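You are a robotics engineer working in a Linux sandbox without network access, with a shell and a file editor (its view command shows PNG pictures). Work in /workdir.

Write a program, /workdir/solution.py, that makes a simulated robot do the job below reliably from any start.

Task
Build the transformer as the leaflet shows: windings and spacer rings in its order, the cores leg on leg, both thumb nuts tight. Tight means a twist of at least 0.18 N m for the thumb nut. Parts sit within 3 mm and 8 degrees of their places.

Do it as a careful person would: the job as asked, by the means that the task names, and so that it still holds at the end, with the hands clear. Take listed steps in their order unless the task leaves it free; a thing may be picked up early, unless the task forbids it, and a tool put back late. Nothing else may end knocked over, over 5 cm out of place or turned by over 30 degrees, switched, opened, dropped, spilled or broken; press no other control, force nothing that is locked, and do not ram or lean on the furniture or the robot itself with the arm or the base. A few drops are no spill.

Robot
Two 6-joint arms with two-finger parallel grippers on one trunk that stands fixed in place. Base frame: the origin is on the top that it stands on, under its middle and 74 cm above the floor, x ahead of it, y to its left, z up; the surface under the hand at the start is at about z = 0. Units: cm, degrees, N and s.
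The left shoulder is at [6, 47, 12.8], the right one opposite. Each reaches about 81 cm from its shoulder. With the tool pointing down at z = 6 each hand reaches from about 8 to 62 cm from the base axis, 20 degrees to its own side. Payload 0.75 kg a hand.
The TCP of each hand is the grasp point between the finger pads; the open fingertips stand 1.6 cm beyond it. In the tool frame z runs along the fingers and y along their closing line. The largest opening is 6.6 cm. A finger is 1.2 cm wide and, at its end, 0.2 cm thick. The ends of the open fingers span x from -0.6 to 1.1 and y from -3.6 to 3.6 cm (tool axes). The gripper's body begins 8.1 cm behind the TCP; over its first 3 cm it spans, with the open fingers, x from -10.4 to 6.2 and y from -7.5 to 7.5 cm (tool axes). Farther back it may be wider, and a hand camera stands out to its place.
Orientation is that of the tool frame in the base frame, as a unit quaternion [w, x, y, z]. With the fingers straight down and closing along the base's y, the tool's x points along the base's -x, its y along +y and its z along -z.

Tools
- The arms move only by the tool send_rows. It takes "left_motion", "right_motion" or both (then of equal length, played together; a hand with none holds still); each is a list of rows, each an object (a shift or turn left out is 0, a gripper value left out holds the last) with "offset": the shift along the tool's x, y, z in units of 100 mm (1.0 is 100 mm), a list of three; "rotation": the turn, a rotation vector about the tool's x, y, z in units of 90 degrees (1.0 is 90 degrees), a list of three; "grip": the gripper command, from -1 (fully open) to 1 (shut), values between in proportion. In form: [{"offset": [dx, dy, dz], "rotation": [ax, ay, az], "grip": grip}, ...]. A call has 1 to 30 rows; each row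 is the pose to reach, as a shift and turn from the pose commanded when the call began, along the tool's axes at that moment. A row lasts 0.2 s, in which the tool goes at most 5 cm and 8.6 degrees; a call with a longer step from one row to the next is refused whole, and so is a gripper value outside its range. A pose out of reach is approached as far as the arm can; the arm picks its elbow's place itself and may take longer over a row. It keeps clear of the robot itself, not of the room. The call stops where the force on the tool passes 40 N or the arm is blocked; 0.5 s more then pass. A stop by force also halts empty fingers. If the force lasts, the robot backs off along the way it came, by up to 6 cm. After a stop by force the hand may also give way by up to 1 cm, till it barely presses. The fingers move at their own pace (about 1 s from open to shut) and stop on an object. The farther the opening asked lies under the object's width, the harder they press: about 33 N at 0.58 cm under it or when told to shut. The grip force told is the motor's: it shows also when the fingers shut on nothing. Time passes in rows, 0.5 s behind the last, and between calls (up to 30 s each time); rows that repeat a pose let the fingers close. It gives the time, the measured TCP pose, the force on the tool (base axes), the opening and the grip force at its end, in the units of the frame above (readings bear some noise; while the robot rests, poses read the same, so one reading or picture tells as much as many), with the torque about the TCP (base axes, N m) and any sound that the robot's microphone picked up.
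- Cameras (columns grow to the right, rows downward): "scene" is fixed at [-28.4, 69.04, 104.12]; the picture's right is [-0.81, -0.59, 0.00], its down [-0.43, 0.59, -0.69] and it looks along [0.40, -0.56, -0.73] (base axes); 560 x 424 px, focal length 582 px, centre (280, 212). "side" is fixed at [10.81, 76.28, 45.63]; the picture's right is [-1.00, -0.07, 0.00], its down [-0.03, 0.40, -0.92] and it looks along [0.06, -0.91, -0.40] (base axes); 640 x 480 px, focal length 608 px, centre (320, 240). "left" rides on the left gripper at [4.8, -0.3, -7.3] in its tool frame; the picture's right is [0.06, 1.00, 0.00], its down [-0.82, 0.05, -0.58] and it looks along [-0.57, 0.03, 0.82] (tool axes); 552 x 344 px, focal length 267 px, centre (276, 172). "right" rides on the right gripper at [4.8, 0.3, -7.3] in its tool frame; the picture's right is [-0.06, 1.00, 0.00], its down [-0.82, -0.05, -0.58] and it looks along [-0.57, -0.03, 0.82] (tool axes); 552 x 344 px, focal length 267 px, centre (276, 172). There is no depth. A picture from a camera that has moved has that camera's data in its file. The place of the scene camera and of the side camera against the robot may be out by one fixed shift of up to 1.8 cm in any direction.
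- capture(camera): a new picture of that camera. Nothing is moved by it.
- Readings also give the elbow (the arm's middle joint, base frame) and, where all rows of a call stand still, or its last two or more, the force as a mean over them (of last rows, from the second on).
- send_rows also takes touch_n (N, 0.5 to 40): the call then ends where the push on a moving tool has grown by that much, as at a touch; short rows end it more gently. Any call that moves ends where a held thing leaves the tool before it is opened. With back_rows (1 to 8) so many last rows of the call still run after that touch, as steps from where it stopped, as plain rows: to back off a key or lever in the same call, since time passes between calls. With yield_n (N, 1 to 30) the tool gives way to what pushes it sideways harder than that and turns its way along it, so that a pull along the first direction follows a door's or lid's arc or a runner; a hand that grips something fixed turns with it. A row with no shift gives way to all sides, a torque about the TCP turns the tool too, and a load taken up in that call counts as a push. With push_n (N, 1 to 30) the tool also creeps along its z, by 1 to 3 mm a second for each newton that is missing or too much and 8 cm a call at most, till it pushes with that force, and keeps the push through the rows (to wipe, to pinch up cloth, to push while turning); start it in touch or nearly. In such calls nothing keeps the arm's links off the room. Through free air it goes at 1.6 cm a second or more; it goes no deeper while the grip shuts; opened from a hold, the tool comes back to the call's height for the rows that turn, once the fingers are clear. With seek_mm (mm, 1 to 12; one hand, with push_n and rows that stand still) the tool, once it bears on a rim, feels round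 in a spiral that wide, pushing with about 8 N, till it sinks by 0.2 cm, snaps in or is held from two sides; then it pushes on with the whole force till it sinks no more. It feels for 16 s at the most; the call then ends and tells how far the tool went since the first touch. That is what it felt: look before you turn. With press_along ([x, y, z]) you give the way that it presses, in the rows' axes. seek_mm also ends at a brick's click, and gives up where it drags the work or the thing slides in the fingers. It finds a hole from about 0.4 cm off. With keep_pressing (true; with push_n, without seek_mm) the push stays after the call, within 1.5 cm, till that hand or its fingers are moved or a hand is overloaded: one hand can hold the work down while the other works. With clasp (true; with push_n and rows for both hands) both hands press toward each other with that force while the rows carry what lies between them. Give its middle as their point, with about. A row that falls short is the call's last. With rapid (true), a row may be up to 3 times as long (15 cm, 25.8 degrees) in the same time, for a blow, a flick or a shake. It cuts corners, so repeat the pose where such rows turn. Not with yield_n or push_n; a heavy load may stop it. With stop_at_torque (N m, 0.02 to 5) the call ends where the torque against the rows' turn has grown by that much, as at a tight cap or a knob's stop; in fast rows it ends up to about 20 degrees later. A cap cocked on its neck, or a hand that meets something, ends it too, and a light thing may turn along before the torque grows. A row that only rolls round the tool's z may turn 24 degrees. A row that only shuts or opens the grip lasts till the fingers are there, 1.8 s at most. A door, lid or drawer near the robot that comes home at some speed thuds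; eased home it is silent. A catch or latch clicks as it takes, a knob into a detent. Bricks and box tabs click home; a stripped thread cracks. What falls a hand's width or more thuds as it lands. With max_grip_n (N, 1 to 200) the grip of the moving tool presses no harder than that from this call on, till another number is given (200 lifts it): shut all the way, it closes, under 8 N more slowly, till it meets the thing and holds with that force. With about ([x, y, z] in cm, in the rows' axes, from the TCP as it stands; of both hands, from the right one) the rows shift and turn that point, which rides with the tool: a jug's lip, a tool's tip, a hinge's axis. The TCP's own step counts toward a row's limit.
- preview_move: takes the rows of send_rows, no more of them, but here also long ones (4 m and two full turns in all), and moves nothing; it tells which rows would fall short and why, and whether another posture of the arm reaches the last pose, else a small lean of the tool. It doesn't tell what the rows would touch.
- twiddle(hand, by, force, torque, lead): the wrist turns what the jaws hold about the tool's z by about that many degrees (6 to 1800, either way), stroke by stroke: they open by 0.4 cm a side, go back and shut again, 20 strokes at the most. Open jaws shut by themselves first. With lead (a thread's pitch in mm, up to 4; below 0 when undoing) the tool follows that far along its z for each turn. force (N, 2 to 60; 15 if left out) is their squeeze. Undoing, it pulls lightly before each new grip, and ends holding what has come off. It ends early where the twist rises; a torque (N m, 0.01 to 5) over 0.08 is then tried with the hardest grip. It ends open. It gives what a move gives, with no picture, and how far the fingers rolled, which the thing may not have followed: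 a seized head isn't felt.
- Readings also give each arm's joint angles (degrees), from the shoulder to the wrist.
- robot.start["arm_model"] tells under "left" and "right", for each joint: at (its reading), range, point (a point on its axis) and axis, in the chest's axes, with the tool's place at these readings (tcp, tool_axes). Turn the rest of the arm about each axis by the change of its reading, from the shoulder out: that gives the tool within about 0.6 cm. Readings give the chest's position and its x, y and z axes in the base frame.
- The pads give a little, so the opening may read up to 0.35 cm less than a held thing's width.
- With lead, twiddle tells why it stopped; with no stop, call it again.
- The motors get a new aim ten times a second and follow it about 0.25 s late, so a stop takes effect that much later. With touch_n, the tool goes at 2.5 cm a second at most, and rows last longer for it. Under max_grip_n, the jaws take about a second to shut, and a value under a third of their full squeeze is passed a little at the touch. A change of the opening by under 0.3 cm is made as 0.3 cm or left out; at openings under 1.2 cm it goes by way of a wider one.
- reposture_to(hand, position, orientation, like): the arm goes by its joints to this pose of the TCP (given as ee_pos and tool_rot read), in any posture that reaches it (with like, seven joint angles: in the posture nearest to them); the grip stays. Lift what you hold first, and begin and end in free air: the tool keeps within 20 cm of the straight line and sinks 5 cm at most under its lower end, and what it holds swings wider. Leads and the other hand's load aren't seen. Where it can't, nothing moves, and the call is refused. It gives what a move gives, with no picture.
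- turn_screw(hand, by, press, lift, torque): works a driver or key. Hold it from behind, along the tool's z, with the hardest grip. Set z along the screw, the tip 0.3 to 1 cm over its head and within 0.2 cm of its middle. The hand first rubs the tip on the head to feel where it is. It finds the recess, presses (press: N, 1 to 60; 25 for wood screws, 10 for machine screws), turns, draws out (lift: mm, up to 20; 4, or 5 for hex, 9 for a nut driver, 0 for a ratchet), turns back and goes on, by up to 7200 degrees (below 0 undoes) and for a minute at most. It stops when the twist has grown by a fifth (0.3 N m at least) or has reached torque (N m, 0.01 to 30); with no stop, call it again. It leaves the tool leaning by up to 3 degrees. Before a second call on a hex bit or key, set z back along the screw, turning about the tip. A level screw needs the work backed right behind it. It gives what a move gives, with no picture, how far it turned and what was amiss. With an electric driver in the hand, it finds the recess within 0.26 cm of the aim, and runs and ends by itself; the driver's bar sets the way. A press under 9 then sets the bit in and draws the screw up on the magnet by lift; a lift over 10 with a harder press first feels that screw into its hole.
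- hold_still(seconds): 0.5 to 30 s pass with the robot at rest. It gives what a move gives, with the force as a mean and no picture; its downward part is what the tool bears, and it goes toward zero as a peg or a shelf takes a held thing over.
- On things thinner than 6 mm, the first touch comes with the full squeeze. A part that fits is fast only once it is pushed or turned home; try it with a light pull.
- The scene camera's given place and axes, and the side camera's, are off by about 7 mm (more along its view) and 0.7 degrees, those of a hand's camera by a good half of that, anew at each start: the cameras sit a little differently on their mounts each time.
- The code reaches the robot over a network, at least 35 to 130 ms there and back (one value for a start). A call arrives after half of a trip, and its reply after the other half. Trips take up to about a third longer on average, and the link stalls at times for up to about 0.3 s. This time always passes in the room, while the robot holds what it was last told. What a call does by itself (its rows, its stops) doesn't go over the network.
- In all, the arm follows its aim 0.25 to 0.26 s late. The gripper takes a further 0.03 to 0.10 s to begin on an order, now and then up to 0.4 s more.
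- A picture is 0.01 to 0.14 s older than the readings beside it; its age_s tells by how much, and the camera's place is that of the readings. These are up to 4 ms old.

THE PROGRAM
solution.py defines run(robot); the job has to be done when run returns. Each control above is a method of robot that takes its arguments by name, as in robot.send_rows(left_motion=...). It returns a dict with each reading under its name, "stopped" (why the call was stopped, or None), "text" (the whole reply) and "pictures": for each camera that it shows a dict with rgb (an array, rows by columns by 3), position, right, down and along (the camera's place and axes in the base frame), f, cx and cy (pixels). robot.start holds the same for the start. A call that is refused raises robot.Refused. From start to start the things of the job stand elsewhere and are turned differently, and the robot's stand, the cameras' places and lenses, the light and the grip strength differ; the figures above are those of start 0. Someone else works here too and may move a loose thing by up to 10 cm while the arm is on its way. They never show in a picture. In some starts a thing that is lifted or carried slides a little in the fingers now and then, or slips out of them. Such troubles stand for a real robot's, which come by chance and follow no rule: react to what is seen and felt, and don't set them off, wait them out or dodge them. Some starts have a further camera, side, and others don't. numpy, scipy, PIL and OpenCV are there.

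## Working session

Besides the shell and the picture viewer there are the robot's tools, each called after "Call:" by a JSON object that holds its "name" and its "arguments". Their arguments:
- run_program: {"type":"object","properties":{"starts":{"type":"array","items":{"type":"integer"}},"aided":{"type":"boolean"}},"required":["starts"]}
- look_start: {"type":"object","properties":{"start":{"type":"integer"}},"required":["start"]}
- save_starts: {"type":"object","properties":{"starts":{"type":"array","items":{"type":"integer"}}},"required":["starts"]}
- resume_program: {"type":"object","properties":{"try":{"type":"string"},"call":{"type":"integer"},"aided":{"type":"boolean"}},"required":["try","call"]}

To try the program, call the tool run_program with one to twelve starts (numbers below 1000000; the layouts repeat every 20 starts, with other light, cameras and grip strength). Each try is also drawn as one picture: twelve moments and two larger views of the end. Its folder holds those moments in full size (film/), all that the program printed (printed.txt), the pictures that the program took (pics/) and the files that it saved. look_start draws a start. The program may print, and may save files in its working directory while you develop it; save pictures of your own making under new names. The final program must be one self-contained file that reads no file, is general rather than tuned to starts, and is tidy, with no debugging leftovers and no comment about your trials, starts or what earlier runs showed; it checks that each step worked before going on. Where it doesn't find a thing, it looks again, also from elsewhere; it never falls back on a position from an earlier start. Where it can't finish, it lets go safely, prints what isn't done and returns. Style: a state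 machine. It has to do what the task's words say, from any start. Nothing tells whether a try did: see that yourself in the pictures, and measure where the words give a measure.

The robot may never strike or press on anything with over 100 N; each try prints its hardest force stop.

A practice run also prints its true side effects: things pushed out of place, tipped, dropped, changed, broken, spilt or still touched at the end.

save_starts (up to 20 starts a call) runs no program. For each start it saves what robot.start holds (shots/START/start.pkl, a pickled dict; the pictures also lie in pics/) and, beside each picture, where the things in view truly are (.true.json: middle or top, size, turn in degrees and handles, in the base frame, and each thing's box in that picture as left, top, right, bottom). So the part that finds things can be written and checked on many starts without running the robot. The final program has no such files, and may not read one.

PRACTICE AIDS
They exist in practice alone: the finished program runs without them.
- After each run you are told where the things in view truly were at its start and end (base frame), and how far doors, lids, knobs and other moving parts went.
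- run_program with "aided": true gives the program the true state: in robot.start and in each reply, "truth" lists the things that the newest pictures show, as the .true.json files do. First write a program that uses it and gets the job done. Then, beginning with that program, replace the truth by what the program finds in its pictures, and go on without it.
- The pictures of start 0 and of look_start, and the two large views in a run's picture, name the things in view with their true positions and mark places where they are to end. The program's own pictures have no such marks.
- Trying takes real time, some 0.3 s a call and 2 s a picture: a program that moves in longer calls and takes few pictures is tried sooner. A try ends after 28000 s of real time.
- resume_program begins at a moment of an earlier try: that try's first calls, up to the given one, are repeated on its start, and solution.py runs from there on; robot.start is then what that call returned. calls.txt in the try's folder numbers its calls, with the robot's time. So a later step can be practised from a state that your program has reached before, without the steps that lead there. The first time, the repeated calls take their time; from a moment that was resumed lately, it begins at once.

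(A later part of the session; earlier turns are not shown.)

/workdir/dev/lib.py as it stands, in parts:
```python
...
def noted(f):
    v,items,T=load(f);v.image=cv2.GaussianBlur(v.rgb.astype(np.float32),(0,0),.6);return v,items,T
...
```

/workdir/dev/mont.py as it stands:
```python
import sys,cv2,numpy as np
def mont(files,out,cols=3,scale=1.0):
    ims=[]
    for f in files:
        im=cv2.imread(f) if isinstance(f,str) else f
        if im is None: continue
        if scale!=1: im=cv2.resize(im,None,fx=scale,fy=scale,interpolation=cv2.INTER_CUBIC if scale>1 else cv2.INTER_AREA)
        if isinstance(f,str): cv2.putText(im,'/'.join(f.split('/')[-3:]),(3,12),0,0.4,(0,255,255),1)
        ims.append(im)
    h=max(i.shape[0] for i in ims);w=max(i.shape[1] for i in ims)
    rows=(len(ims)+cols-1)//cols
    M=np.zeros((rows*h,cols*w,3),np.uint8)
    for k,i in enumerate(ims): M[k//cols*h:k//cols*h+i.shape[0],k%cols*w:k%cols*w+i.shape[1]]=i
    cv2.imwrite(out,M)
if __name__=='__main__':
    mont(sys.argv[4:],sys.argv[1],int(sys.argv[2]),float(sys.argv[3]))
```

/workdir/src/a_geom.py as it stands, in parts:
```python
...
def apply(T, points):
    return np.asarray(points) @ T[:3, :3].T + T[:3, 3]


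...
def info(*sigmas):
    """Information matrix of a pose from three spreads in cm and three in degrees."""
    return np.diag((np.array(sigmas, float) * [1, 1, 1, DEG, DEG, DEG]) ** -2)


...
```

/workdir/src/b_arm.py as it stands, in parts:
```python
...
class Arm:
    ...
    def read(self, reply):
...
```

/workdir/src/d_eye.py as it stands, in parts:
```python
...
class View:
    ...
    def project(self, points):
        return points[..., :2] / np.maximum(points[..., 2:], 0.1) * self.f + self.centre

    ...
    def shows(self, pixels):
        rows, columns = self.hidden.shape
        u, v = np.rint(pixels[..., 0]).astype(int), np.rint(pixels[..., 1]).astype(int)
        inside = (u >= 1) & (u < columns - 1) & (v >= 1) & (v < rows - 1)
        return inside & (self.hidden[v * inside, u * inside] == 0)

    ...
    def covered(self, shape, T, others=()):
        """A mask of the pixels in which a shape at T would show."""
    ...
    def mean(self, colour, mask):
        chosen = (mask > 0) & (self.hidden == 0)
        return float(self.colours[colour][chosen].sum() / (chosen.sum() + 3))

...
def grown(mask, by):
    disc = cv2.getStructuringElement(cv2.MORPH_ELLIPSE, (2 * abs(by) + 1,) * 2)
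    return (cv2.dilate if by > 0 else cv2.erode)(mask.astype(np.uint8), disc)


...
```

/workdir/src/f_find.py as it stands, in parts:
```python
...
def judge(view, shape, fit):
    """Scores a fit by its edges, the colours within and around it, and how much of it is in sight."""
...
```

```bash
cd /workdir && cat dev/lib.py dev/show.py dev/zoom.py; ls runs/026_start54/n | head -30
```

```text
import glob,pickle,sys,json,os,time
sys.path.insert(0,'/workdir/dev')
for f in sorted(glob.glob('/workdir/src/*.py')): exec(compile(open(f).read(),f,'exec'))
from mont import mont
def say(*a): print(*a)
def truth(s):
    T={}
    for f in glob.glob(f'/workdir/shots/{s}/pics/*.true.json'):
        d=json.load(open(f));d=d if isinstance(d,list) else d.get('things',[])
        for t in d:
            T[(t['name'],tuple(t['centre']))]=t
    return list(T.values())
def survey(s):
    L=pickle.load(open(glob.glob(f'/workdir/runs/01[67]_start{s}/log.pkl')[0],'rb'))
    class Rb: start=L[0]
    arms={k:Arm(Rb,k) for k in('left','right')};V=[]
    for k,A in arms.items():
        W=[];M=[]
        for e in L[1:]:
            if e['side']==k: A.read(e['reply']);W.append(View(e['p'],A));M.append(inv(A.reading)@camera_pose(e['p']))
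        A.mount=M[0]@twist(np.mean([untwist(inv(M[0])@m) for m in M],0));A.mount=find_mount(W)
        V+=[v.hide_fingers() for v in W]
    return list(arms.values()),V
def calibrated(s):
    f=f'/workdir/dev/cal{s}.pkl';arms,V=survey(s)
    for a in arms: a.bench_colour=bench_colour([v for v in V if v.arm is a])
    if os.path.exists(f):
        E,B=pickle.load(open(f,'rb'))
        for a,e in zip(arms,E):a.errors=e
        return arms,V,B
    F=find_base(V);C=Calibration(arms);m=C.new_mark(levelled(seen_at(F[0])))
    for x in F: C.add(x.view,BASE,alike(BASE,x.fit,inv(x.view.camera)@C.marks[m]),m)
    C.solve(3,1e4);C.solve(4)
    pickle.dump(([a.errors for a in arms],C.marks[m]),open(f,'wb'));return arms,V,C.marks[m]
NAMES={'coil former':FORMER,'copper winding':COPPER,'taped winding':TAPED,'red winding':RED,'spacer ring':SPACER,'thumb nut':NUT,'clamp bar':BAR}
def true_parts(s):
    out=[]
    for t in truth(s):
        sh=(UPPER_CORE if t['tilt']>90 else LOWER_CORE) if t['name']=='ferrite core' else NAMES.get(t['name'])
        if sh: out.append((sh,pose(rot_z(t['yaw']*DEG),[*t['centre'][:2],1.4 if sh in(RED,SPACER) else 0])))
    return out

def noted(f):
    v,items,T=load(f);v.image=cv2.GaussianBlur(v.rgb.astype(np.float32),(0,0),.6);return v,items,T
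def state(d,name,k=-1):
    fs=sorted(glob.glob(f'/workdir/runs/{d}*/s/*{name}*'),key=lambda f:int(re.findall(r'\d+',os.path.basename(f))[0]));return load(fs[k])[0]
import re
def pic_view(f,arm,width=6.6):
    p=json.load(open(f[:-4]+'.json'));p['rgb']=cv2.imread(f)[:,:,::-1].copy()
    S=pickle.load(open('/workdir/shots/1/start.pkl','rb'))
    class Rb: start=S
    M=inv(Arm(Rb,arm.side).reading)@camera_pose(S['pictures'][arm.side])
    arm.note(camera_pose(p)@inv(M));arm.width=width;return View(p,arm).hide_fingers()
# usage: show.py RUNDIR scale cols n1 n2 ...   (notes drawn)
exec(open('/workdir/dev/lib.py').read())
d=glob.glob('/workdir/runs/'+sys.argv[1]+'*')[0];ims=[]
for k in sys.argv[4:]:
    for f in sorted(glob.glob(f'{d}/n/{int(k):03d}_*' if k.isdigit() else f'{d}/n/*{k}*')):
        v,items,_=noted(f);sc=float(sys.argv[2]);im=draw(v,items,sc,False)[:int(260*sc),int(90*sc):int(462*sc)].copy()
        cv2.putText(im,os.path.basename(f)[:-4],(3,14),0,.5,(0,255,255),1);ims.append(im)
mont(ims,'/tmp/a.png',int(sys.argv[3]))
# usage: zoom.py RUNDIR scale cols n1 n2 ...   (notes drawn, cropped to 110 px around the item)
exec(open('/workdir/dev/lib.py').read())
d=glob.glob('/workdir/runs/'+sys.argv[1]+'*')[0];ims=[];R=int(os.environ.get('R',60))
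for k in sys.argv[4:]:
    for f in sorted(glob.glob(f'{d}/n/{int(k):03d}_*' if k.isdigit() else f'{d}/n/*{k}*')):
        v,items,_=noted(f);sc=float(sys.argv[2]);im=draw(v,items,sc,False);c=v.project(apply(items[0][1],[0,0,items[0][0].height/2]))
        im=cv2.getRectSubPix(im,(int(2*R*sc),int(2*R*sc)),tuple(c*sc));cv2.putText(im,os.path.basename(f)[:-4],(3,14),0,.5,(0,255,255),1);ims.append(im)
mont(ims,'/tmp/a.png',int(sys.argv[3]))
001_close.pkl
002_search.pkl
003_search.pkl
004_search.pkl
005_close.pkl
006_search.pkl
007_search.pkl
008_search.pkl
009_close.pkl
010_search.pkl
011_search.pkl
012_search.pkl
013_close.pkl
014_search.pkl
015_search.pkl
016_search.pkl
017_close.pkl
018_search.pkl
019_search.pkl
020_search.pkl
021_close.pkl
022_search.pkl
023_search.pkl
024_search.pkl
025_close.pkl
026_search.pkl
027_search.pkl
028_search.pkl
029_close.pkl
030_search.pkl
```

```bash
cd /workdir && cat src/g_bench.py src/h_plan.py
```

```text
# ---------------------------------------------------------------- what stands where

class Thing:
    """A loose part. On the ribbed rest, the x of its place runs along the ribs."""

    def __init__(self, sighting):
        self.shape = self.place = self.on_rest = None
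        self.update(sighting)

    def update(self, sighting):
        self.shape, seen = sighting.shape, seen_at(sighting)
        self.on_rest = seen[2, 3] > REST_TOP / 2 and self.shape in (RED, SPACER)
        self.place = along_sight(sighting.view, seen, REST_TOP if self.on_rest else 0.0)
        if self.on_rest:
            self.place[:3, :3] = rot_z(rib_direction(sighting.view, seen[:3, 3]))


def along_sight(view, T, z):
    """The level pose at height z that lies on the line of sight to T."""
    ray = T[:3, 3] - view.camera[:3, 3]
    return levelled(shifted(T, ray * (z - T[2, 3]) / ray[2]), z)


def rib_direction(view, middle):
    x, y = np.mgrid[-4.5:4.5:0.1, -4.5:4.5:0.1]
    pixels = view.project(apply(inv(view.camera), np.dstack([x, y, 0 * x]) + middle))
    along_x, along_y = np.gradient(cv2.GaussianBlur(np.log(sample(view.image, pixels).mean(2) + 10), (0, 0), 1))
    used = (grown(view.shows(pixels), -3) > 0) & (np.abs(np.hypot(x, y) - 3.6) < 0.9)
    slope = (along_x + 1j * along_y)[used]
    return np.angle(np.sum(slope ** 2 / (np.abs(slope) + 0.02))) / 2 + math.pi / 2


def candidates(views, shape, bench):
    """Sightings of a part, gathered by place."""
    z = REST_TOP if shape in (RED, SPACER) else 0.0
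    found, groups = [s for view in views for s in part_sightings(view, shape, z, bench.may_hold)], []
    for sighting in sorted(found, key=lambda s: -s.score):
        near = [group for group in groups if apart(seen_at(group[0]), seen_at(sighting)) < 2.5]
        if near:
            near[0].append(sighting)
        else:
            groups.append([sighting])
    return groups


def merit(group):
    return 0.8 * group[0].score + 0.2 * (group[1].score if len(group) > 1 else 0.4)


def take_stock(views, wanted, taken, bench):
    """Gives each wanted part the place that suits it best, away from the places already taken."""
    groups = [group for shape in set(wanted) for group in candidates(views, shape, bench)
              if merit(group) > 0.4 and all(apart(seen_at(group[0]), place) > 2.5 for place in taken)]
    cores = [[group for group in groups if group[0].shape is shape] for shape in CORES]
    pairs = [pair for pair in itertools.product(*cores) if apart(seen_at(pair[0][0]), seen_at(pair[1][0])) > 2.5]
    best_pair = list(max(pairs, key=lambda pair: merit(pair[0]) + merit(pair[1]), default=()))
    chosen, wanted = [], list(wanted)
    for group in best_pair + sorted(groups, key=merit, reverse=True):
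        if group[0].shape in wanted and all(apart(seen_at(group[0]), seen_at(other[0])) > 2.5 for other in chosen):
            wanted.remove(group[0].shape)
            chosen.append(group)
    return chosen


def cells(points):
    index = np.rint((points[..., :2] - GRID[0, 0]) / CELL).astype(int)
    index = np.clip(index, 0, np.array(GRID.shape[:2]) - 1)
    return index[..., 0], index[..., 1]


def distances(place):
    return np.hypot(GRID[..., 0] - place[0], GRID[..., 1] - place[1])


def footprint(shape, place):
    """How far each cell of the grid lies outside a shape."""
    local = (GRID - place[:2, 3]) @ place[:2, :2]
    return shape.outside(local[..., 0], local[..., 1])


class Bench:
    """A height map of everything that the hands have to keep clear of."""

    LEAFLET_SLOPE, CLUTTER, WALL = 2.9, 6.0, 60.0

    def __init__(self, views):
        bare = np.zeros(GRID.shape[:2], bool)
        for view in views:
            top, seen = from_above(view, view.colours['bench'], 0)
            bare |= seen & (cv2.blur(top, (3, 3)) > 0.5)
        _, labels, sizes, _ = cv2.connectedComponentsWithStats(grown(grown(bare, -2), 2))
        self.floor = labels == 1 + sizes[1:, cv2.CC_STAT_AREA].argmax()
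        self.rest = self.over_base = self.over_studs = np.zeros_like(bare)
        self.heights = self.tight = self.loose = None

    @property
    def foot(self):
        """Where the bare bench ends ahead, for each y. The leaflets lean back from there."""
        return BENCH_X[-1 - self.floor[::-1].argmax(0)] - np.where(self.floor.any(0), 0.5, 99)

    def may_hold(self, shape, place):
        """A part lies amid bare bench, or on the rest that does."""
        on_rest, circle = place[2, 3] > 0, np.linspace(0, 2 * math.pi, 40, endpoint=False)
        around = [np.c_[np.cos(circle) * (shape.length + gap), np.sin(circle) * (shape.width + gap), 0 * circle]
                  for gap in ((3, 4.5) if on_rest else (1.5, 2.5))]
        bare = self.floor[cells(apply(place, np.vstack(around)))].mean()
        return bare > (0.2 if on_rest else 0.62) and place[0, 3] < self.foot[cells(place[:3, 3])[1]]

    def account_for(self, base, things):
        """What the base and the parts cover is bench too, once they are gone."""
        self.floor |= footprint(BASE, base) < 1.5
        for thing in things:
            self.floor |= footprint(thing.shape, thing.place) < 1.5
        self.rest = np.any([distances(t.place[:2, 3]) < 13 for t in things if t.on_rest] + [self.rest], axis=0)

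    def raise_map(self, base, things, shoulders):
        heights = np.where(self.floor, 0.0, np.where(self.rest, 0.5, self.CLUTTER))
        heights = np.where(GRID[..., 0] > self.foot, self.LEAFLET_SLOPE * (GRID[..., 0] - self.foot), heights)
        heights[~self.floor & ((GRID[..., 0] > 58) | (np.abs(GRID[..., 1]) > 54) & (GRID[..., 0] > 18))] = self.WALL
        across = np.abs((GRID - base[:2, 3]) @ base[:2, 1])
        self.over_base = footprint(BASE, base) < 0.8
        self.over_studs = np.any([distances(apply(base, (x, 0, 0))) < 1.3 for x in (-STUD_X, STUD_X)], axis=0)
        solids = [(distances((0, 0)) < 3.2, self.WALL), (footprint(BASE, base) < 0, POCKET_TOP),
                  ((footprint(BASE, base) < -1) & (across < 2.1), STUD_TOP + 1.2)]
        solids += [(distances(shoulder) < 8, 18.0) for shoulder in shoulders]
        solids += [(footprint(t.shape, t.place) < 0, t.place[2, 3] + t.shape.height) for t in things]
        for where, height in solids:
            heights = np.maximum(heights, where * height)
        self.heights = heights.astype(np.float32)
        self.tight, self.loose = [cv2.dilate(self.heights, cv2.getStructuringElement(cv2.MORPH_ELLIPSE, (n, n)))
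                                  for n in (5, 15)]

    def risk(self, points):
        """0 where points keep well clear, up to 1 where they come close, and infinite where they touch."""
        at, z = cells(points), np.maximum(points[:, 2], 0.55)
        if (z < self.tight[at]).any():
            return math.inf
        return float((z < self.loose[at]).any()) / 2 + float(((z < self.loose[at] + 1.5) & (self.loose[at] > 3)).any()) / 2


# ---------------------------------------------------------------- planning grasps and ways

CARRY = 10.8
LOOK_BACK = 6.0
# How wide a part is in the fingers, how far over its foot their tips take it and may come once
# it is seated, and how high its foot is over the bench where it first meets its guide.
Hold = collections.namedtuple('Hold', 'width tip lowest entry')
HOLDS = {LOWER_CORE: Hold(2.16, 1.5, 0.5, POCKET_TOP), FORMER: Hold(2.72, 2.6, FLANGE, 3.76),
         COPPER: Hold(4.2, 0.35, 0, 6.0), TAPED: Hold(4.2, 0.25, 0, 6.0), RED: Hold(4.2, 0.1, 0, 6.0),
         SPACER: Hold(4.2, -0.15, 0, 6.0), UPPER_CORE: Hold(2.19, 2.38, 2.1, 5.88),
         BAR: Hold(1.96, 0.25, 0, STUD_TOP), NUT: Hold(2.5, 0.35, 0, STUD_TOP),
         POCKET: Hold(3.04, 0.08, 0, STUD_TOP)}
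Plan = collections.namedtuple('Plan', 'cost arm pitch turn landing')


def seats():
    """Where the foot of each part of the leaflet belongs, in the base's frame."""
    heights = [PLATE_TOP, PLATE_TOP + YOKE, PLATE_TOP + YOKE + FLANGE]
    for shape in LEAFLET_ORDER[2:6]:
        heights.append(heights[-1] + shape.height)
    heights += [PLATE_TOP + LOWER_CORE.height, PILLAR_TOP]
    return ([pose(p=(0, 0, z)) for z in heights]
            + [pose(p=(x, 0, PILLAR_TOP + BAR.height)) for x in (-STUD_X, STUD_X)])


def opening_for(shape):
    return min(6.6, HOLDS[shape].width + 2.2)


def grasp(shape, pitch, on_rest=False):
    """The tool in the frame of a part; the fingers close along the part's y."""
    tip = HOLDS[shape].tip
    tip = tip if on_rest else max(tip, 0.08 + 0.45 * abs(math.sin(pitch)))
    T = hand_pose((0, 0, 0), 0, pitch)
    pad = (0.0 if shape is NUT else TIP_X, 0, TIP_Z - 0.3)
    return shifted(T, UP * (tip + 0.3 * math.cos(pitch)) - T[:3, :3] @ pad)


@functools.lru_cache(None)
def hand_points(opening):
    """Points on the gripper's skin, in the tool's frame."""
    points = []
    for back in (0, 0.7, 1.5, 2.5, 3.7, 5, 6.5, 8, 9.7):
        xs = np.linspace(-0.15 - 0.36 * back, 0.85 + 0.22 * back, 2 + int(back / 2))
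        ys = [side * (opening / 2 + out) for side in (-1, 1) for out in (0, 0.2 + 0.42 * back)]
        points += itertools.product(xs, ys, [TIP_Z - back])
    points += itertools.product(np.linspace(-10.4, 6.2, 11), np.linspace(-7.5, 7.5, 10), [-8.1, -11.1])
    points += itertools.product((3.5, 5, 6.5), (-2, 0, 2), [-6.8])
    points += itertools.product((-6, 0, 6), (-5, 0, 5), [-16, -22])
    return np.array(points)


def tip_height(tool):
    """The height of the fingertips' lowest corner."""
    return apply(tool, [(-0.15, 0, TIP_Z), (0.85, 0, TIP_Z)])[:, 2].min()


def body_points(shape):
    return np.array(list(itertools.product(np.linspace(-1, 1, 7) * shape.length, (-shape.width, 0, shape.width), [0])))


def turns_of(shape, on_rest=False):
    """The turns of a part's frame that leave it looking the same, and the ribs clear of the fingers."""
    if on_rest:
        return np.array([0, -12, 12, -24, 24, 180, 168, 192, 156, 204]) * DEG
    return np.arange(0, 360, 15 if shape.is_round else 180) * DEG


def strain(arm, poses):
    """0 where the arm takes all these poses with ease, up to 1 near its limits, and infinite beyond."""
    if not all(arm.reaches(T, elbow=18 * DEG) for T in poses):
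        return math.inf
    return float(not all(arm.reaches(T, elbow=35 * DEG, margin=18 * DEG) for T in poses))


def backed(T, by):
    return T @ pose(p=(0, 0, -by))


def pick_cost(bench, arm, thing, pitch, turn):
    T = thing.place @ pose(rot_z(turn)) @ grasp(thing.shape, pitch, thing.on_rest)
    cost = strain(arm, [T, backed(T, LOOK_BACK)])
    if cost < math.inf:
        cost += 2 * bench.risk(apply(T, hand_points(opening_for(thing.shape))))
        cost += bench.risk(apply(backed(T, LOOK_BACK), hand_points(6.6)))
        cost += abs(wrap(turn, math.pi)) * thing.on_rest + 0.05 * abs(arm.joints_for(T)[5])
    return cost


def landing_cost(bench, arm, shape, pitch, landing, entry):
    """Cost of lowering a part from the height entry to the pose landing."""
    hold = grasp(shape, pitch)
    cost = strain(arm, [landing @ hold, at_height(landing, entry + 1) @ hold])
    if cost < math.inf:
        points = apply(landing @ hold, hand_points(6.6))
        wrist = points[hand_points(6.6)[:, 2] < -6.5]
        cost += 2 * bench.risk(points[~bench.over_base[cells(points)]]) + 0.05 * abs(arm.joints_for(landing @ hold)[5])
        cost += 3 * (bench.over_studs[cells(wrist)] & (wrist[:, 2] < STUD_TOP + 0.5)).any()
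    return cost


def landings(shape, seat):
    """The ways in which a part can be turned over its seat, and what each costs."""
    if shape is NUT:
        return [(0.0, seat @ pose(rot_z(turn))) for turn in turns_of(shape)]
    skews = (0, -20, 20, -35, 35) if shape.is_round else (0,)
    return [(abs(skew) / 25, seat @ pose(rot_z((half + skew) * DEG))) for skew in skews for half in (0, 180)]


def direct_plans(bench, arms, thing, seat):
    """Ways to take a thing to its seat in one hand, cheapest first."""
    plans = []
    for arm, pitch in itertools.product(arms, (0,) if thing.shape is NUT else (0, -10, 10, -20, 20, -30, 30)):
        land_cost, landing = min([(cost + landing_cost(bench, arm, thing.shape, pitch * DEG, T, HOLDS[thing.shape].entry), T)
                                  for cost, T in landings(thing.shape, seat)], key=lambda item: item[0])
        if land_cost < math.inf:
            cost, turn = min((pick_cost(bench, arm, thing, pitch * DEG, turn), turn)
                             for turn in turns_of(thing.shape, thing.on_rest))
            plans.append(Plan(cost + land_cost + (pitch / 17) ** 2, arm, pitch * DEG, turn, landing))
    return sorted([plan for plan in plans if plan.cost < math.inf], key=lambda plan: plan.cost)


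def leaned(arm, T):
    """T, leaning as little as will bring it within reach."""
    outward = T[:3, 3] - arm.chain.shoulder
    axis = np.cross(outward, UP) / flat(outward)
    for angle in (0, 4, 8, 13, 20, 28, -8, -16):
        U = pose(rot(axis * angle * DEG) @ T[:3, :3], T[:3, 3])
        if arm.reaches(U, elbow=22 * DEG):
            return U
    return T


def way(bench, arm, goal, points):
    """Poses that lead up, across and down to goal, with these points of the tool clear of everything."""
    start, side = arm.tool, arm.chain.sign
    hubs = [[], *([hand_pose((x, side * y, 22), yaw)] for x, y in ((24, 20), (28, 30), (22, 8))
                  for yaw in (yaw_of(start), yaw_of(goal)))]
    for allowed, extra, hub in itertools.product((0.1, 1.1), (0, 5), hubs):
        ends = [leaned(arm, shifted(T, UP * rise)) if rise > 0.2 else T
                for T in (start, goal) for rise in [CARRY + extra - apply(T, points)[:, 2].min()]]
        corners = [ends[0], *hub, ends[1]]
        path = [q for a, b in zip(corners, corners[1:]) for q in arm.line(a, b, 2.0)]
        if all(arm.chain.allows(q, elbow=16 * DEG, margin=3 * DEG) and bench.risk(apply(arm.true_pose(q), points)) < allowed
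               for q in path):
            return corners + [goal]
    raise Trouble('no clear way for the %s hand' % arm.side)


def facing(camera, target, yaw=0.0):
    """The tool pose that puts the camera at one place, with the other in the part of its picture that is free."""
    direction = np.subtract(target, camera) / np.linalg.norm(np.subtract(target, camera))
    axis = np.cross(-UP, direction)
    tilt = rot(axis / (np.linalg.norm(axis) + 1e-9) * math.acos(-direction[2]))
    R = tilt @ hand_pose((0, 0, 0), yaw, 13 * DEG)[:3, :3]
    return pose(R, camera - R @ (4.8, 0, -7.3))


def outlooks(bench, arm, target, manners):
    """Tool poses that show target: each turned, drawn towards the arm and aimed beyond it as its manner says."""
    outward = (target - arm.chain.shoulder) * (1, 1, 0) / flat(target - arm.chain.shoulder)
    for turn, near, beyond in manners:
        for back in sorted(np.arange(-20, 44, 4), key=lambda back: abs(back - near)):
            T = facing(target - outward * back + UP * 28, target + outward * beyond,
                       math.atan2(outward[1], outward[0]) + turn * DEG)
            if strain(arm, [T]) == 0 and bench.risk(apply(shifted(T, -2 * UP), hand_points(6.6))) == 0:
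                yield T
                break


def parking(arm):
    return hand_pose((34, 40 * arm.chain.sign, 26))


def relay_plan(bench, arms, thing, seat):
    """A way to put a thing down on bare bench from where one hand can take it to its seat."""
    shape = thing.shape
    room = cv2.distanceTransform((bench.heights == 0).astype(np.uint8), cv2.DIST_L2, 5) * CELL
    spots = GRID[::15, ::15][room[::15, ::15] > shape.length + 2.8]
    spots = sorted(spots, key=lambda p: flat(p - (22, 0)) + 0.3 * flat(p - seat[:2, 3]))[:40]
    picks = [Plan(cost + (pitch / 17) ** 2, arm, pitch * DEG, turn, None)
             for arm, pitch in itertools.product(arms, (0, -10, 10, -20, 20, -30, 30, -42, 42))
             for cost, turn in [min((pick_cost(bench, arm, thing, pitch * DEG, turn), turn)
                                    for turn in turns_of(shape, thing.on_rest))] if cost < math.inf]
    best = Plan(math.inf, None, 0, 0, None)
    for rank, spot in enumerate(spots):
        for yaw in np.arange(0, 180, 180 if shape.is_round else 45) * DEG:
            moved = copy.copy(thing)
            moved.place, moved.on_rest = pose(rot_z(yaw), (*spot, 0)), False
            toll = 2 + 0.05 * rank
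            puts = [plan._replace(cost=plan.cost + toll + pick_cost(bench, plan.arm, moved, plan.pitch, turn),
                                  landing=moved.place @ pose(rot_z(turn)))
                    for plan in sorted(picks, key=lambda plan: plan.cost)[:3] if plan.cost + toll < best.cost
                    for turn in turns_of(shape)[::3 if shape.is_round else 1]]
            put = min(puts, key=lambda plan: plan.cost, default=best)
            onward = direct_plans(bench, arms, moved, seat) if put.cost < best.cost else []
            if onward and put.cost + onward[0].cost < best.cost:
                best = put._replace(cost=put.cost + onward[0].cost)
    return best


def reach_studs(arms, base, elbow):
    tops = [hand_pose(apply(base, (x, 0, STUD_TOP + 3.2))) for x in (-STUD_X, STUD_X)]
    return all(any(arm.reaches(T, elbow=elbow * DEG) for arm in arms) for T in tops)


def slide_plan(bench, arms, base, leeway):
    """A way to slide the base by its pocket, at most leeway far, till an upright hand reaches both studs."""
    options = []
    for length, angle in itertools.product(np.arange(leeway, 0.9, -0.8), np.arange(0, 360, 15) * DEG):
        moved = shifted(base, (length * math.cos(angle), length * math.sin(angle), 0))
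        swept = (footprint(BASE, moved) < 0.4) & ~bench.over_base
        if reach_studs(arms, moved, 22) and bench.floor[swept].all():
            cramped = sum(not reach_studs(arms, moved, elbow) for elbow in (27, 32, 37))
            options.append((cramped + 0.3 * length + 0.1 * np.count_nonzero(bench.heights[swept]), moved))
    if not options:
        return Plan(math.inf, None, 0, 0, None)
    moved = min(options, key=lambda option: option[0])[1]
    plans = [Plan((pitch / 17) ** 2 + sum(landing_cost(bench, arm, POCKET, pitch * DEG, T, STUD_TOP) for T in ends),
                  arm, pitch * DEG, turn, ends[1])
             for arm, pitch, turn in itertools.product(arms, (0, -10, 10, -20, 20), (0, math.pi))
             for ends in [[T @ pose(rot_z(turn), UP * PLATE_TOP) for T in (base, moved)]]]
    return min(plans, key=lambda plan: plan.cost)
```

```bash
cd /workdir && export OMP_NUM_THREADS=1 && cat > /tmp/j.py <<'E'
exec(open('/workdir/dev/lib.py').read())
ims=[]
for f in sorted(glob.glob('/workdir/runs/026_start*/n/*close*')):
    v,items,_=noted(f);sh,T=items[0]
    fit=v.fit(sh,T,info(1,1,.25,.6,.6,10),reaches=(2,))
    mask=v.covered(sh,T);core=grown(mask,-1) if grown(mask,-1).sum()>.3*mask.sum() else mask
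    band=grown(mask,5)-grown(mask,2);col=v.mean(sh.colour,core);s=judge(v,sh,fit).score
    if s<.72:
        print(f[18:],sh.name,'%.2f sup %.2f col %.2f band %.2f sight %.2f'%(s,fit.support,col,v.mean(sh.colour,band),v.shows(v.project(apply(T,sh.points))).mean()))
E
python3 /tmp/j.py; python3 dev/show.py 026_start54 1.8 2 1 2
```

```text
start40/n/001_close.pkl lower core 0.51 sup 0.95 col 1.00 band 0.61 sight 1.00
start44/n/001_close.pkl lower core 0.53 sup 0.98 col 1.00 band 0.61 sight 1.00
start44/n/062_close.pkl taped winding 0.02 sup 0.46 col 0.28 band 0.24 sight 1.00
start44/n/066_close.pkl taped winding 0.01 sup 0.48 col 0.28 band 0.25 sight 1.00
start44/n/070_close.pkl taped winding 0.05 sup 0.40 col 0.32 band 0.25 sight 1.00
start44/n/074_close.pkl taped winding 0.01 sup 0.44 col 0.30 band 0.26 sight 1.00
start44/n/078_close.pkl taped winding 0.00 sup 0.46 col 0.28 band 0.28 sight 1.00
start45/n/007_close.pkl lower core 0.63 sup 0.99 col 1.00 band 0.55 sight 1.00
start45/n/026_close.pkl lower core 0.22 sup 0.68 col 1.00 band 0.72 sight 1.00
start45/n/030_close.pkl lower core 0.21 sup 0.67 col 1.00 band 0.74 sight 1.00
start45/n/034_close.pkl lower core 0.24 sup 0.65 col 1.00 band 0.70 sight 1.00
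start45/n/038_close.pkl lower core 0.23 sup 0.63 col 1.00 band 0.70 sight 1.00
start45/n/042_close.pkl lower core 0.25 sup 0.70 col 1.00 band 0.71 sight 1.00
start45/n/046_close.pkl lower core 0.21 sup 0.67 col 1.00 band 0.73 sight 1.00
start45/n/050_close.pkl lower core 0.16 sup 0.59 col 1.00 band 0.76 sight 1.00
start53/n/003_close.pkl lower core 0.50 sup 0.91 col 0.98 band 0.59 sight 1.00
start53/n/021_close.pkl copper winding 0.64 sup 0.64 col 0.96 band 0.00 sight 1.00
start53/n/066_close.pkl upper core 0.40 sup 0.97 col 1.00 band 0.68 sight 1.00
start53/n/070_close.pkl upper core 0.33 sup 1.00 col 1.00 band 0.73 sight 1.00
start53/n/074_close.pkl upper core 0.34 sup 1.00 col 1.00 band 0.72 sight 1.00
start53/n/078_close.pkl upper core 0.35 sup 1.00 col 1.00 band 0.71 sight 1.00
start53/n/082_close.pkl upper core 0.29 sup 1.00 col 1.00 band 0.75 sight 1.00
start53/n/086_close.pkl upper core 0.31 sup 1.00 col 1.00 band 0.74 sight 1.00
start53/n/090_close.pkl upper core 0.30 sup 1.00 col 1.00 band 0.74 sight 1.00
start53/n/094_close.pkl upper core 0.30 sup 1.00 col 1.00 band 0.74 sight 1.00
start53/n/098_close.pkl upper core 0.39 sup 0.95 col 1.00 band 0.68 sight 1.00
start54/n/001_close.pkl lower core 0.41 sup 0.92 col 1.00 band 0.66 sight 1.00
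start54/n/005_close.pkl lower core 0.37 sup 0.90 col 1.00 band 0.68 sight 1.00
start54/n/009_close.pkl lower core 0.41 sup 0.90 col 1.00 band 0.66 sight 1.00
start54/n/013_close.pkl lower core 0.40 sup 0.92 col 1.00 band 0.67 sight 1.00
start54/n/017_close.pkl lower core 0.41 sup 0.93 col 1.00 band 0.66 sight 1.00
start54/n/021_close.pkl lower core 0.40 sup 0.91 col 1.00 band 0.67 sight 1.00
start54/n/025_close.pkl lower core 0.37 sup 0.88 col 1.00 band 0.68 sight 1.00
start54/n/029_close.pkl lower core 0.39 sup 0.90 col 1.00 band 0.67 sight 1.00
start54/n/033_close.pkl lower core 0.41 sup 0.93 col 1.00 band 0.67 sight 1.00
start56/n/001_close.pkl lower core 0.60 sup 0.95 col 1.00 band 0.56 sight 1.00
start56/n/073_close.pkl clamp bar 0.69 sup 0.93 col 0.98 band 0.00 sight 0.68
start58/n/054_close.pkl spacer ring 0.59 sup 0.86 col 0.41 band 0.01 sight 1.00
start58/n/081_close.pkl clamp bar 0.65 sup 0.91 col 0.99 band 0.00 sight 0.66
start58/n/124_close.pkl thumb nut 0.67 sup 0.67 col 0.96 band 0.00 sight 1.00
start58/n/131_close.pkl thumb nut 0.71 sup 0.71 col 0.97 band 0.00 sight 1.00
start58/n/183_close.pkl thumb nut 0.00 sup 0.37 col 0.00 band 0.00 sight 1.00
start58/n/229_close.pkl thumb nut 0.00 sup 0.25 col 0.00 band 0.00 sight 1.00
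```

View /tmp/a.png

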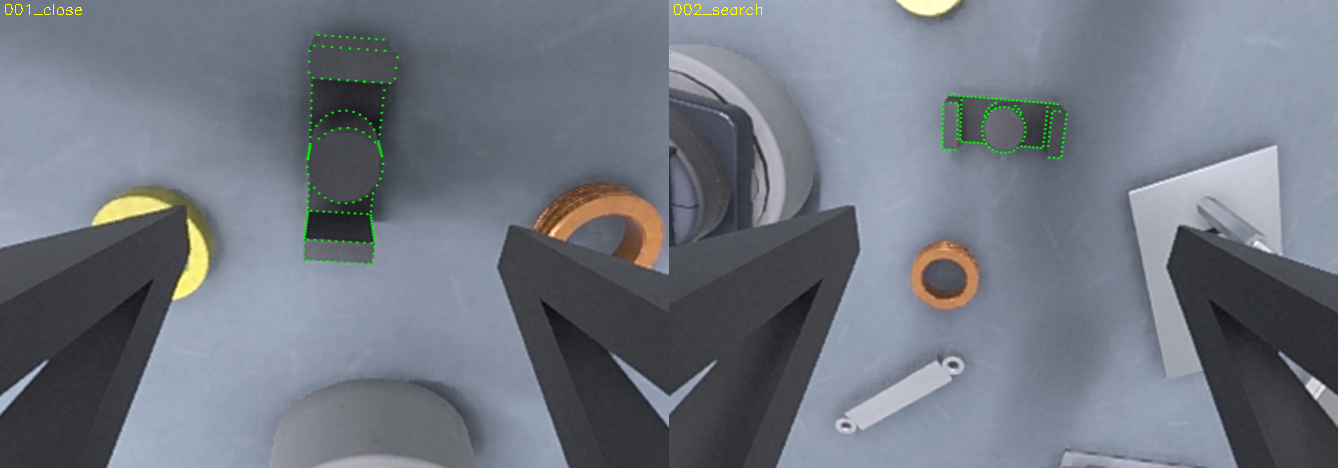

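```bash
cd /workdir && export OMP_NUM_THREADS=1 && dev/lg 026_start45 | sed -n '18,75p' | grep -v '^\[' | cut -c1-150; python3 dev/show.py 026_start45 1.2 3 8 9 23 24 25 26
```

```text
 close [0.97, 0.69] [ 0.02  0.08  0.11 -0.01 -0.14 -0.49]
 pick [0.06 0.   0.04] width 2.07 force 26.2 5.2
 held 0.97 86 [-0.02 -0.01  0.07 -0.22  0.48  0.22]
PLAN lower core right cost 0.0 pitch 0 [ 35.53 -10.26   0.8 ]
 close [0.81, 0.66] [-0.09 -0.09  0.05  0.1   0.06  0.76]
 pick [ 0.05 -0.02 -0.04] width 2.07 force 26.5 -0.4
   ! right  stopped in row 5 (right hand): the held thing left the tool; the commanded pose is now the measured one []
TROUBLE the right arm was stopped on its way
 found [27.37 -0.11  0.  ] 0.4516901181797314
PLAN lower core right cost 0.0 pitch 0 [ 35.53 -10.26   0.8 ]
 close [0.63, 0.54] [-0.03  0.18  0.06 -0.02 -0.12 -0.  ]
 pick [ 0.   -0.03 -0.06] width 2.07 force 26.2 1.0
 held 0.99 77 [ 0.01 -0.02  0.01  0.22 -0.1   2.71]
   ! right astray stopped in row 4 (right hand): the held thing left the tool; the commanded pose is now the measured one []
TROUBLE the right arm was stopped on its way
 found [29.78 -2.51  0.  ] 0.6370862661057562
PLAN lower core right cost 2.5 pitch 0 [ 35.53 -10.26   0.8 ]
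 close [0.23, 0.28] [ 0.18  0.16 -0.24 -0.45 -0.82 -1.14]
TROUBLE the lower core is not where it was
 found [29.73 -2.46  0.  ] 0.6332586341388774
PLAN lower core right cost 2.4 pitch -10 [ 35.53 -10.26   0.8 ]
 close [0.21, 0.22] [-0.14  0.1  -0.09  0.2   0.33  0.01]
TROUBLE the lower core is not where it was
 found [29.7 -2.4  0. ] 0.6267786322808875
PLAN lower core right cost 2.4 pitch -10 [ 35.53 -10.26   0.8 ]
 close [0.23, 0.13] [ 0.02  0.05 -0.28  0.4   0.02  0.1 ]
TROUBLE the lower core is not where it was
 found [29.73 -2.45  0.  ] 0.5981683620946779
PLAN lower core right cost 2.4 pitch -10 [ 35.53 -10.26   0.8 ]
```

View /tmp/a.png

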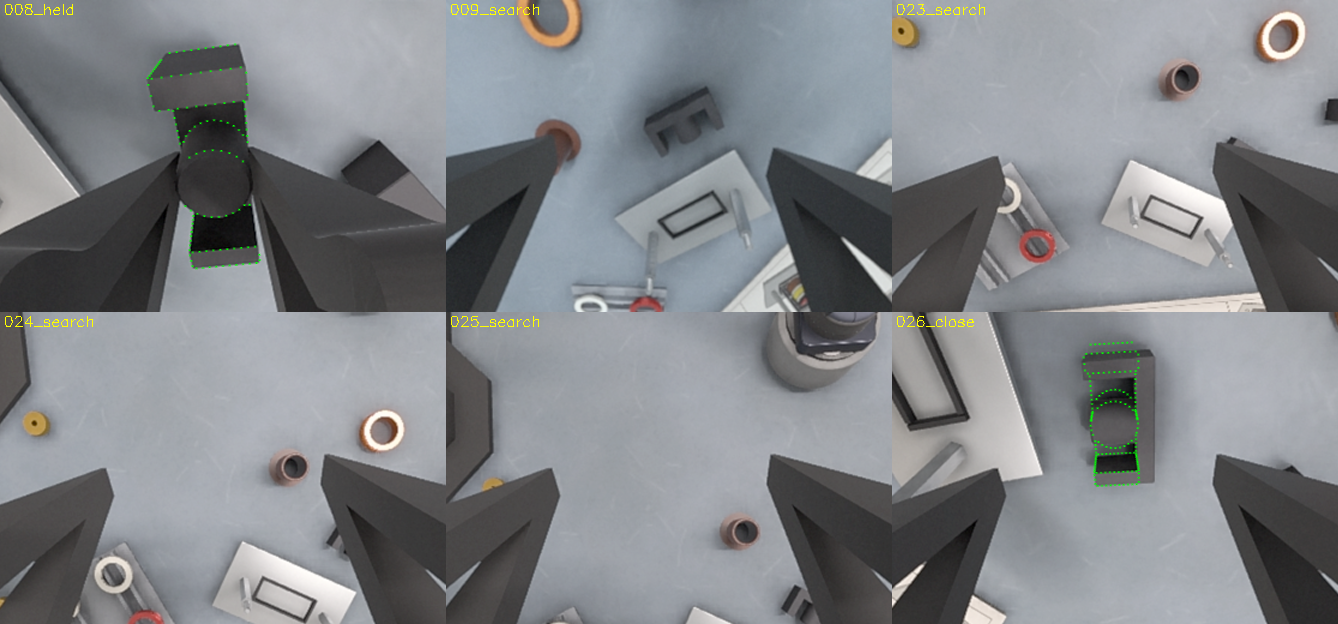

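```bash
cd /workdir && export OMP_NUM_THREADS=1 && dev/lg 026_start44 | awk '/PLAN taped/{f=1} f' | head -62 | cut -c1-130; ls runs/026_start44/n | sed -n '38,66p' | tr '\n' ' '
```

```text
PLAN taped winding left cost 0.1 pitch 0 [15.86  3.88  3.57]
[161] approach
 close [0.9] [-0.12 -0.22 -0.06 -0.12 -0.03  0.01]
[164] pick
 pick [-0.06  0.01  0.06] width 4.09 force 21.2 2.8
 held 0.95 98 [-0.05  0.   -0.11 -0.33 -0.   -0.01]
[170] carry
   ! left astray stopped in row 7 (left hand): the held thing left the tool; the commanded pose is now the measured one []
TROUBLE the left arm was stopped on its way
[171] recover
[173] search
 found [15.48 16.9   0.  ] 0.8065264185147465
[179] choose
PLAN taped winding left cost 0.1 pitch 0 [15.86  3.88  3.57]
[179] approach
 close [0.85] [ 0.02 -0.11 -0.05 -0.19 -0.26 -2.03]
[181] pick
 pick [ 0.02  0.   -0.01] width 3.99 force 21.3 0.4
 held 0.95 98 [-0.01  0.   -0.14 -0.94 -0.58  0.01]
[186] carry
   ! left  stopped in row 30 (left hand): the held thing left the tool; the commanded pose is now the measured one []
TROUBLE the left arm was stopped on its way
[187] recover
[188] check
 base 0.87 309 [-0.03  0.11 -0.01  0.25 -0.04 -0.13]
 check taped winding 0.68 65 col 0.00 [-0.05 -0.03 -0.05 -0.36 -0.28 -0.  ]
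TROUBLE the taped winding is not in its place
[190] recover
[191] search
[197] search_all
 found [43.32 23.92  0.  ] 0.6123045563470433
[229] choose
PLAN taped winding left cost 3.6 pitch 20 [15.79  3.98  3.57]
[229] approach
 close [0.02] [-0.67 -0.53  0.01  0.06  0.07  0.32]
TROUBLE the taped winding is not where it was
[232] recover
[234] search
 found [43.04 23.46  0.  ] 0.49843119351644
[240] choose
PLAN taped winding left cost 3.6 pitch 20 [15.79  3.98  3.57]
[240] approach
 close [0.01] [-0.37 -0.16  0.07  0.03  0.13 -2.14]
TROUBLE the taped winding is not where it was
[243] recover
[245] search
 found [42.89 23.69  0.  ] 0.5520228864603718
[251] choose
PLAN taped winding left cost 2.6 pitch 10 [15.79  3.98  3.57]
[251] approach
 close [0.05] [-0.19  0.02  0.17  0.03  0.02 -0.15]
TROUBLE the taped winding is not where it was
[254] recover
[256] search
 found [42.9  23.68  0.  ] 0.48646165684846465
[262] choose
PLAN taped winding left cost 2.6 pitch 20 [15.79  3.98  3.57]
[262] approach
 close [0.01] [-0.11 -0.54 -0.01 -0.09  0.02 -2.95]
TROUBLE the taped winding is not where it was
[265] recover
[267] search
038_held.pkl 039_search.pkl 040_search.pkl 041_search.pkl 042_close.pkl 043_held.pkl 044_base.pkl 045_search.pkl 046_search.pkl 047_search.pkl 048_search.pkl 049_search.pkl 050_search.pkl 051_search.pkl 052_search.pkl 053_search.pkl 054_search.pkl 055_search.pkl 056_search.pkl 057_search.pkl 058_search.pkl 059_search.pkl 060_search.pkl 061_search.pkl 062_close.pkl 063_search.pkl 064_search.pkl 065_search.pkl 066_close.pkl 
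```

```bash
cd /workdir && dev/lg 026_start40 | tac | awk '{print} /PLAN/{exit}' | tac | head -40 | cut -c1-130;  ls runs/026_start40/n | tail -8 | tr '\n' ' '
```

```text
PLAN spacer ring right cost 2.9 pitch 10 [30.21  2.24  4.67]
[214] approach
TROUBLE no clear way for the right hand
[214] recover
[216] search
TROUBLE no clear way for the right hand
[216] recover
[217] search
TROUBLE no clear way for the right hand
[217] recover
[218] search
TROUBLE no clear way for the right hand
[218] recover
[219] search
TROUBLE no clear way for the right hand
[219] recover
[220] search
TROUBLE no clear way for the right hand
[220] recover
[221] search
TROUBLE no clear way for the right hand
[221] recover
[222] search
TROUBLE no clear way for the right hand
[222] finish
040_base.pkl 041_held.pkl 042_base.pkl 043_held.pkl 044_base.pkl 045_base.pkl 046_close.pkl 047_held.pkl 
```

```bash
cd /workdir && export OMP_NUM_THREADS=1 && dev/lg 026_start40 | grep -B12 -A8 'hangs askew' | cut -c1-130; python3 dev/show.py 026_start44 1.2 3 43 44 45 46 47 62; cp /tmp/a.png /tmp/b.png;  python3 dev/show.py 026_start40 1.8 2 46 47
```

```text
 lowered [-0.06 -0.04  0.02 -0.14 -0.02  0.02] 2.0
[195] check
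 base 0.86 309 [-0.06 -0.02 -0.09  0.13  0.58 -0.12]
 check taped winding 0.86 63 col 1.00 [-0.07 -0.04 -0.05 -0.07  0.1  -0.  ]
 check coil former 0.87 46 col 0.80 [ 0.   -0.01 -0.02 -0.15  0.   -0.  ]
[198] choose
PLAN spacer ring right cost 2.9 pitch 10 [30.21  2.24  4.67]
[198] approach
 close [0.99, 0.36] [-0.05  0.05  0.11 -0.06 -0.18 -2.54]
[201] pick
 pick [ 0.   -0.12  0.04] width 4.07 force 21.9 1.9
 held 0.89 89 [ -0.01  -0.    -0.05  -0.16 -36.17  -0.07]
TROUBLE the spacer ring hangs askew in the fingers
[206] recover
[206] put_down
   dip more 1.5612396939483648 21.9
   dip more 1.5398350423554545 23.6
   dip more 1.5596982592914619 24.7
[214] choose
PLAN spacer ring right cost 2.9 pitch 10 [30.21  2.24  4.67]
[214] approach
```

View /tmp/b.png

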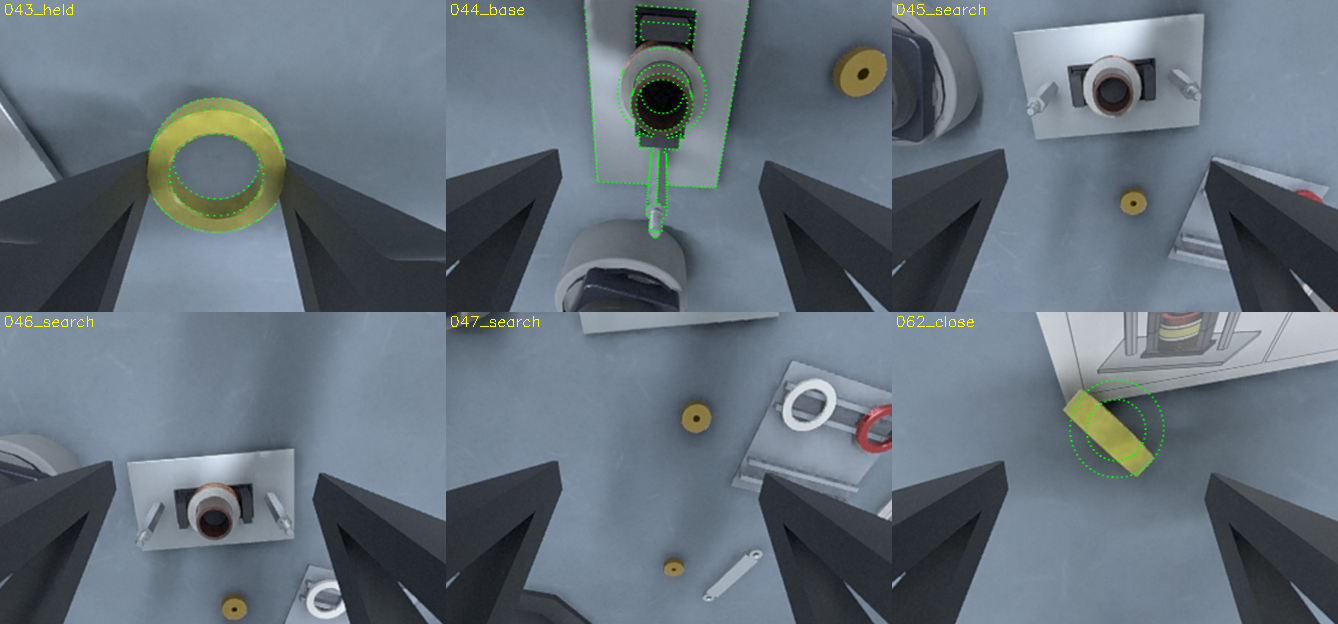

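View /tmp/a.png

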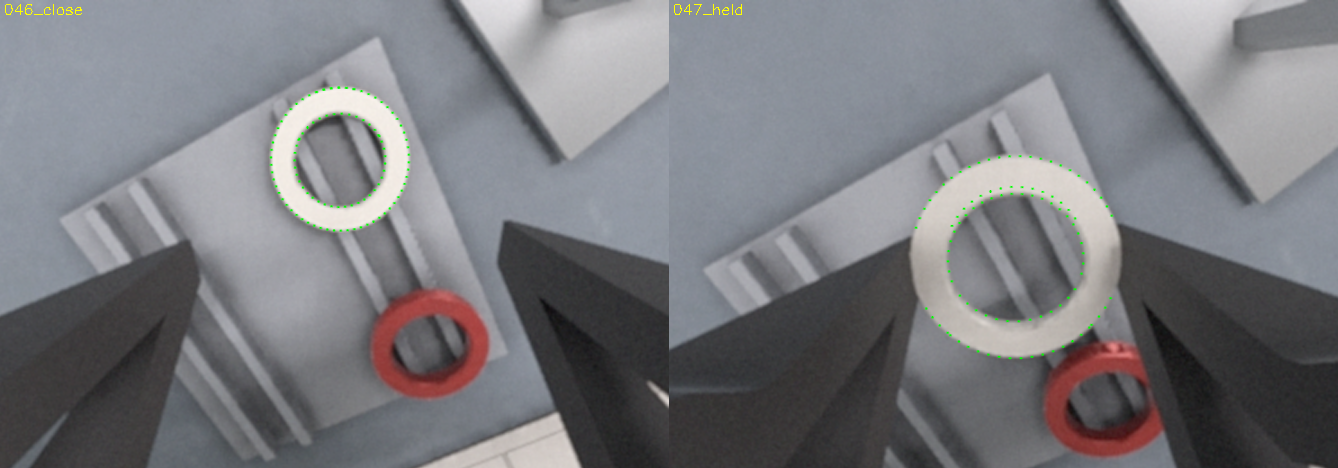

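```bash
cd /workdir && dev/lg 026_start56 | awk '/PLAN clamp/{f=1} f' | grep -v -E '^\[|held|^ base' | cut -c1-170 | head -120
```

```text
PLAN clamp bar right cost 0.1 pitch 0 [32.06 -6.43  7.08]
 close [0.7] [ 0.04  0.03  0.11 -0.01  0.27  0.12]
 pick [ 0.03 -0.02  0.  ] width 1.92 force 19.6 2.0
 both [ 0.01 -0.03  0.43] 0.4
 settled True [-0.01 -0.02 -0.   -0.09 -0.07  0.04] hover 0.44
   dip more 0.24633351867885445 1.4
 dipped 1.0
 both [-0.06  0.1  -0.29] 0.2
 lowered [ 0.06 -0.09 -0.05 -0.02 -0.19  0.01] 1.2
 check clamp bar 0.94 92 col 1.00 [-0.03 -0.    0.05  0.08 -0.19  0.07]
PLAN thumb nut right cost 0.0 pitch 0 [27.08 -6.99  7.98]
 close [0.91] [ 0.18  0.01  0.1   0.01 -0.    0.1 ]
 pick [-0.03  0.01  0.1 ] width 2.46 force 19.3 -0.1
TROUBLE the right arm was stopped on its way
 found [ 15.03 -18.17   0.  ] 0.8688774630951006
PLAN thumb nut right cost 0.0 pitch 0 [27.08 -6.99  7.98]
 close [0.87] [ 0.   -0.04  0.07 -0.05  0.02 -0.  ]
 pick [ 0.02 -0.    0.1 ] width 2.5 force 19.7 1.1
 both [-0.06  0.15  0.64] 1.6
 settled True [ 0.    0.03  0.01  0.12 -0.17 -0.13] hover 0.62
 dipped 4.8
 both [-0.03  0.06 -0.11] 0.3
 both [-0.03  0.05 -0.19] 1.7
 nut 0.95 [ 0.04  0.04  0.67  0.18 -0.39  0.  ] [-0.02 -0.12  0.51] 0.5
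 turned 325 False 0.00 2.5
 nut 0.97 [ 0.02  0.02  0.7   0.25 -0.62 -0.  ] [-0.03 -0.13  0.31] 0.4
 turned 324 False 0.01 2.43
 nut 0.96 [ 0.02  0.02  0.73  0.43 -0.85  0.  ] [0.08 0.17 0.42] 0.5
 turned 325 False 0.04 2.43
 nut 0.95 [ 0.04  0.03  0.78  0.25 -0.86  0.  ] [-0.02 -0.03  0.56] 0.7
 turned 324 False 0.04 2.43
TROUBLE the base is not where it was
 check thumb nut 0.95 61 col 0.94 [-0.    0.03  0.08  0.32 -0.06 -0.  ]
PLAN thumb nut left cost 2.7 pitch 10 [18.  3.  0.]
 close [0.87] [ 0.09 -0.11 -0.   -0.05  0.03  4.26]
 pick [ 0.08 -0.07  0.01] width 2.43 force 22.1 5.0
PLAN thumb nut right cost 0.0 pitch 0 [35.73 -5.69  7.98]
 close [0.91] [-0.04 -0.09  0.28 -0.05 -0.03  0.3 ]
 pick [ 0.02  0.1  -0.07] width 2.43 force 19.1 -0.8
 both [0.04 0.06 0.43] 1.3
 settled True [-0.    0.02 -0.01  0.02 -0.1  -0.02] hover 0.51
   dip more 0.15188236334907224 1.1
 dipped 1.3
 both [ 0.06 -0.02 -0.18] 0.3
 both [ 0.07 -0.   -0.24] 0.8
 nut 0.91 [ 0.04  0.04  0.63  0.78 -0.44  0.  ] [-0.01 -0.03  0.49] 0.7
 turned 324 False -0.01 2.43
 nut 0.91 [ 0.01  0.02  0.65  0.98 -0.49  0.  ] [-0.06 -0.03  0.43] 0.8
 turned 324 False 0.03 2.43
 nut 0.92 [ 0.   -0.    0.63  0.69 -0.66 -0.  ] [-0.08 -0.05  0.44] 0.6
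 turned 324 False 0.05 2.5
 nut 0.93 [ 0.01  0.02  0.65  1.02 -0.54  0.  ] [-0.04  0.02  0.3 ] 0.5
 turned 324 False 0.01 2.5
TROUBLE the base is not where it was
 check thumb nut 0.92 62 col 0.97 [ 0.01  0.03 -0.01 -0.02 -0.31  0.  ]
```

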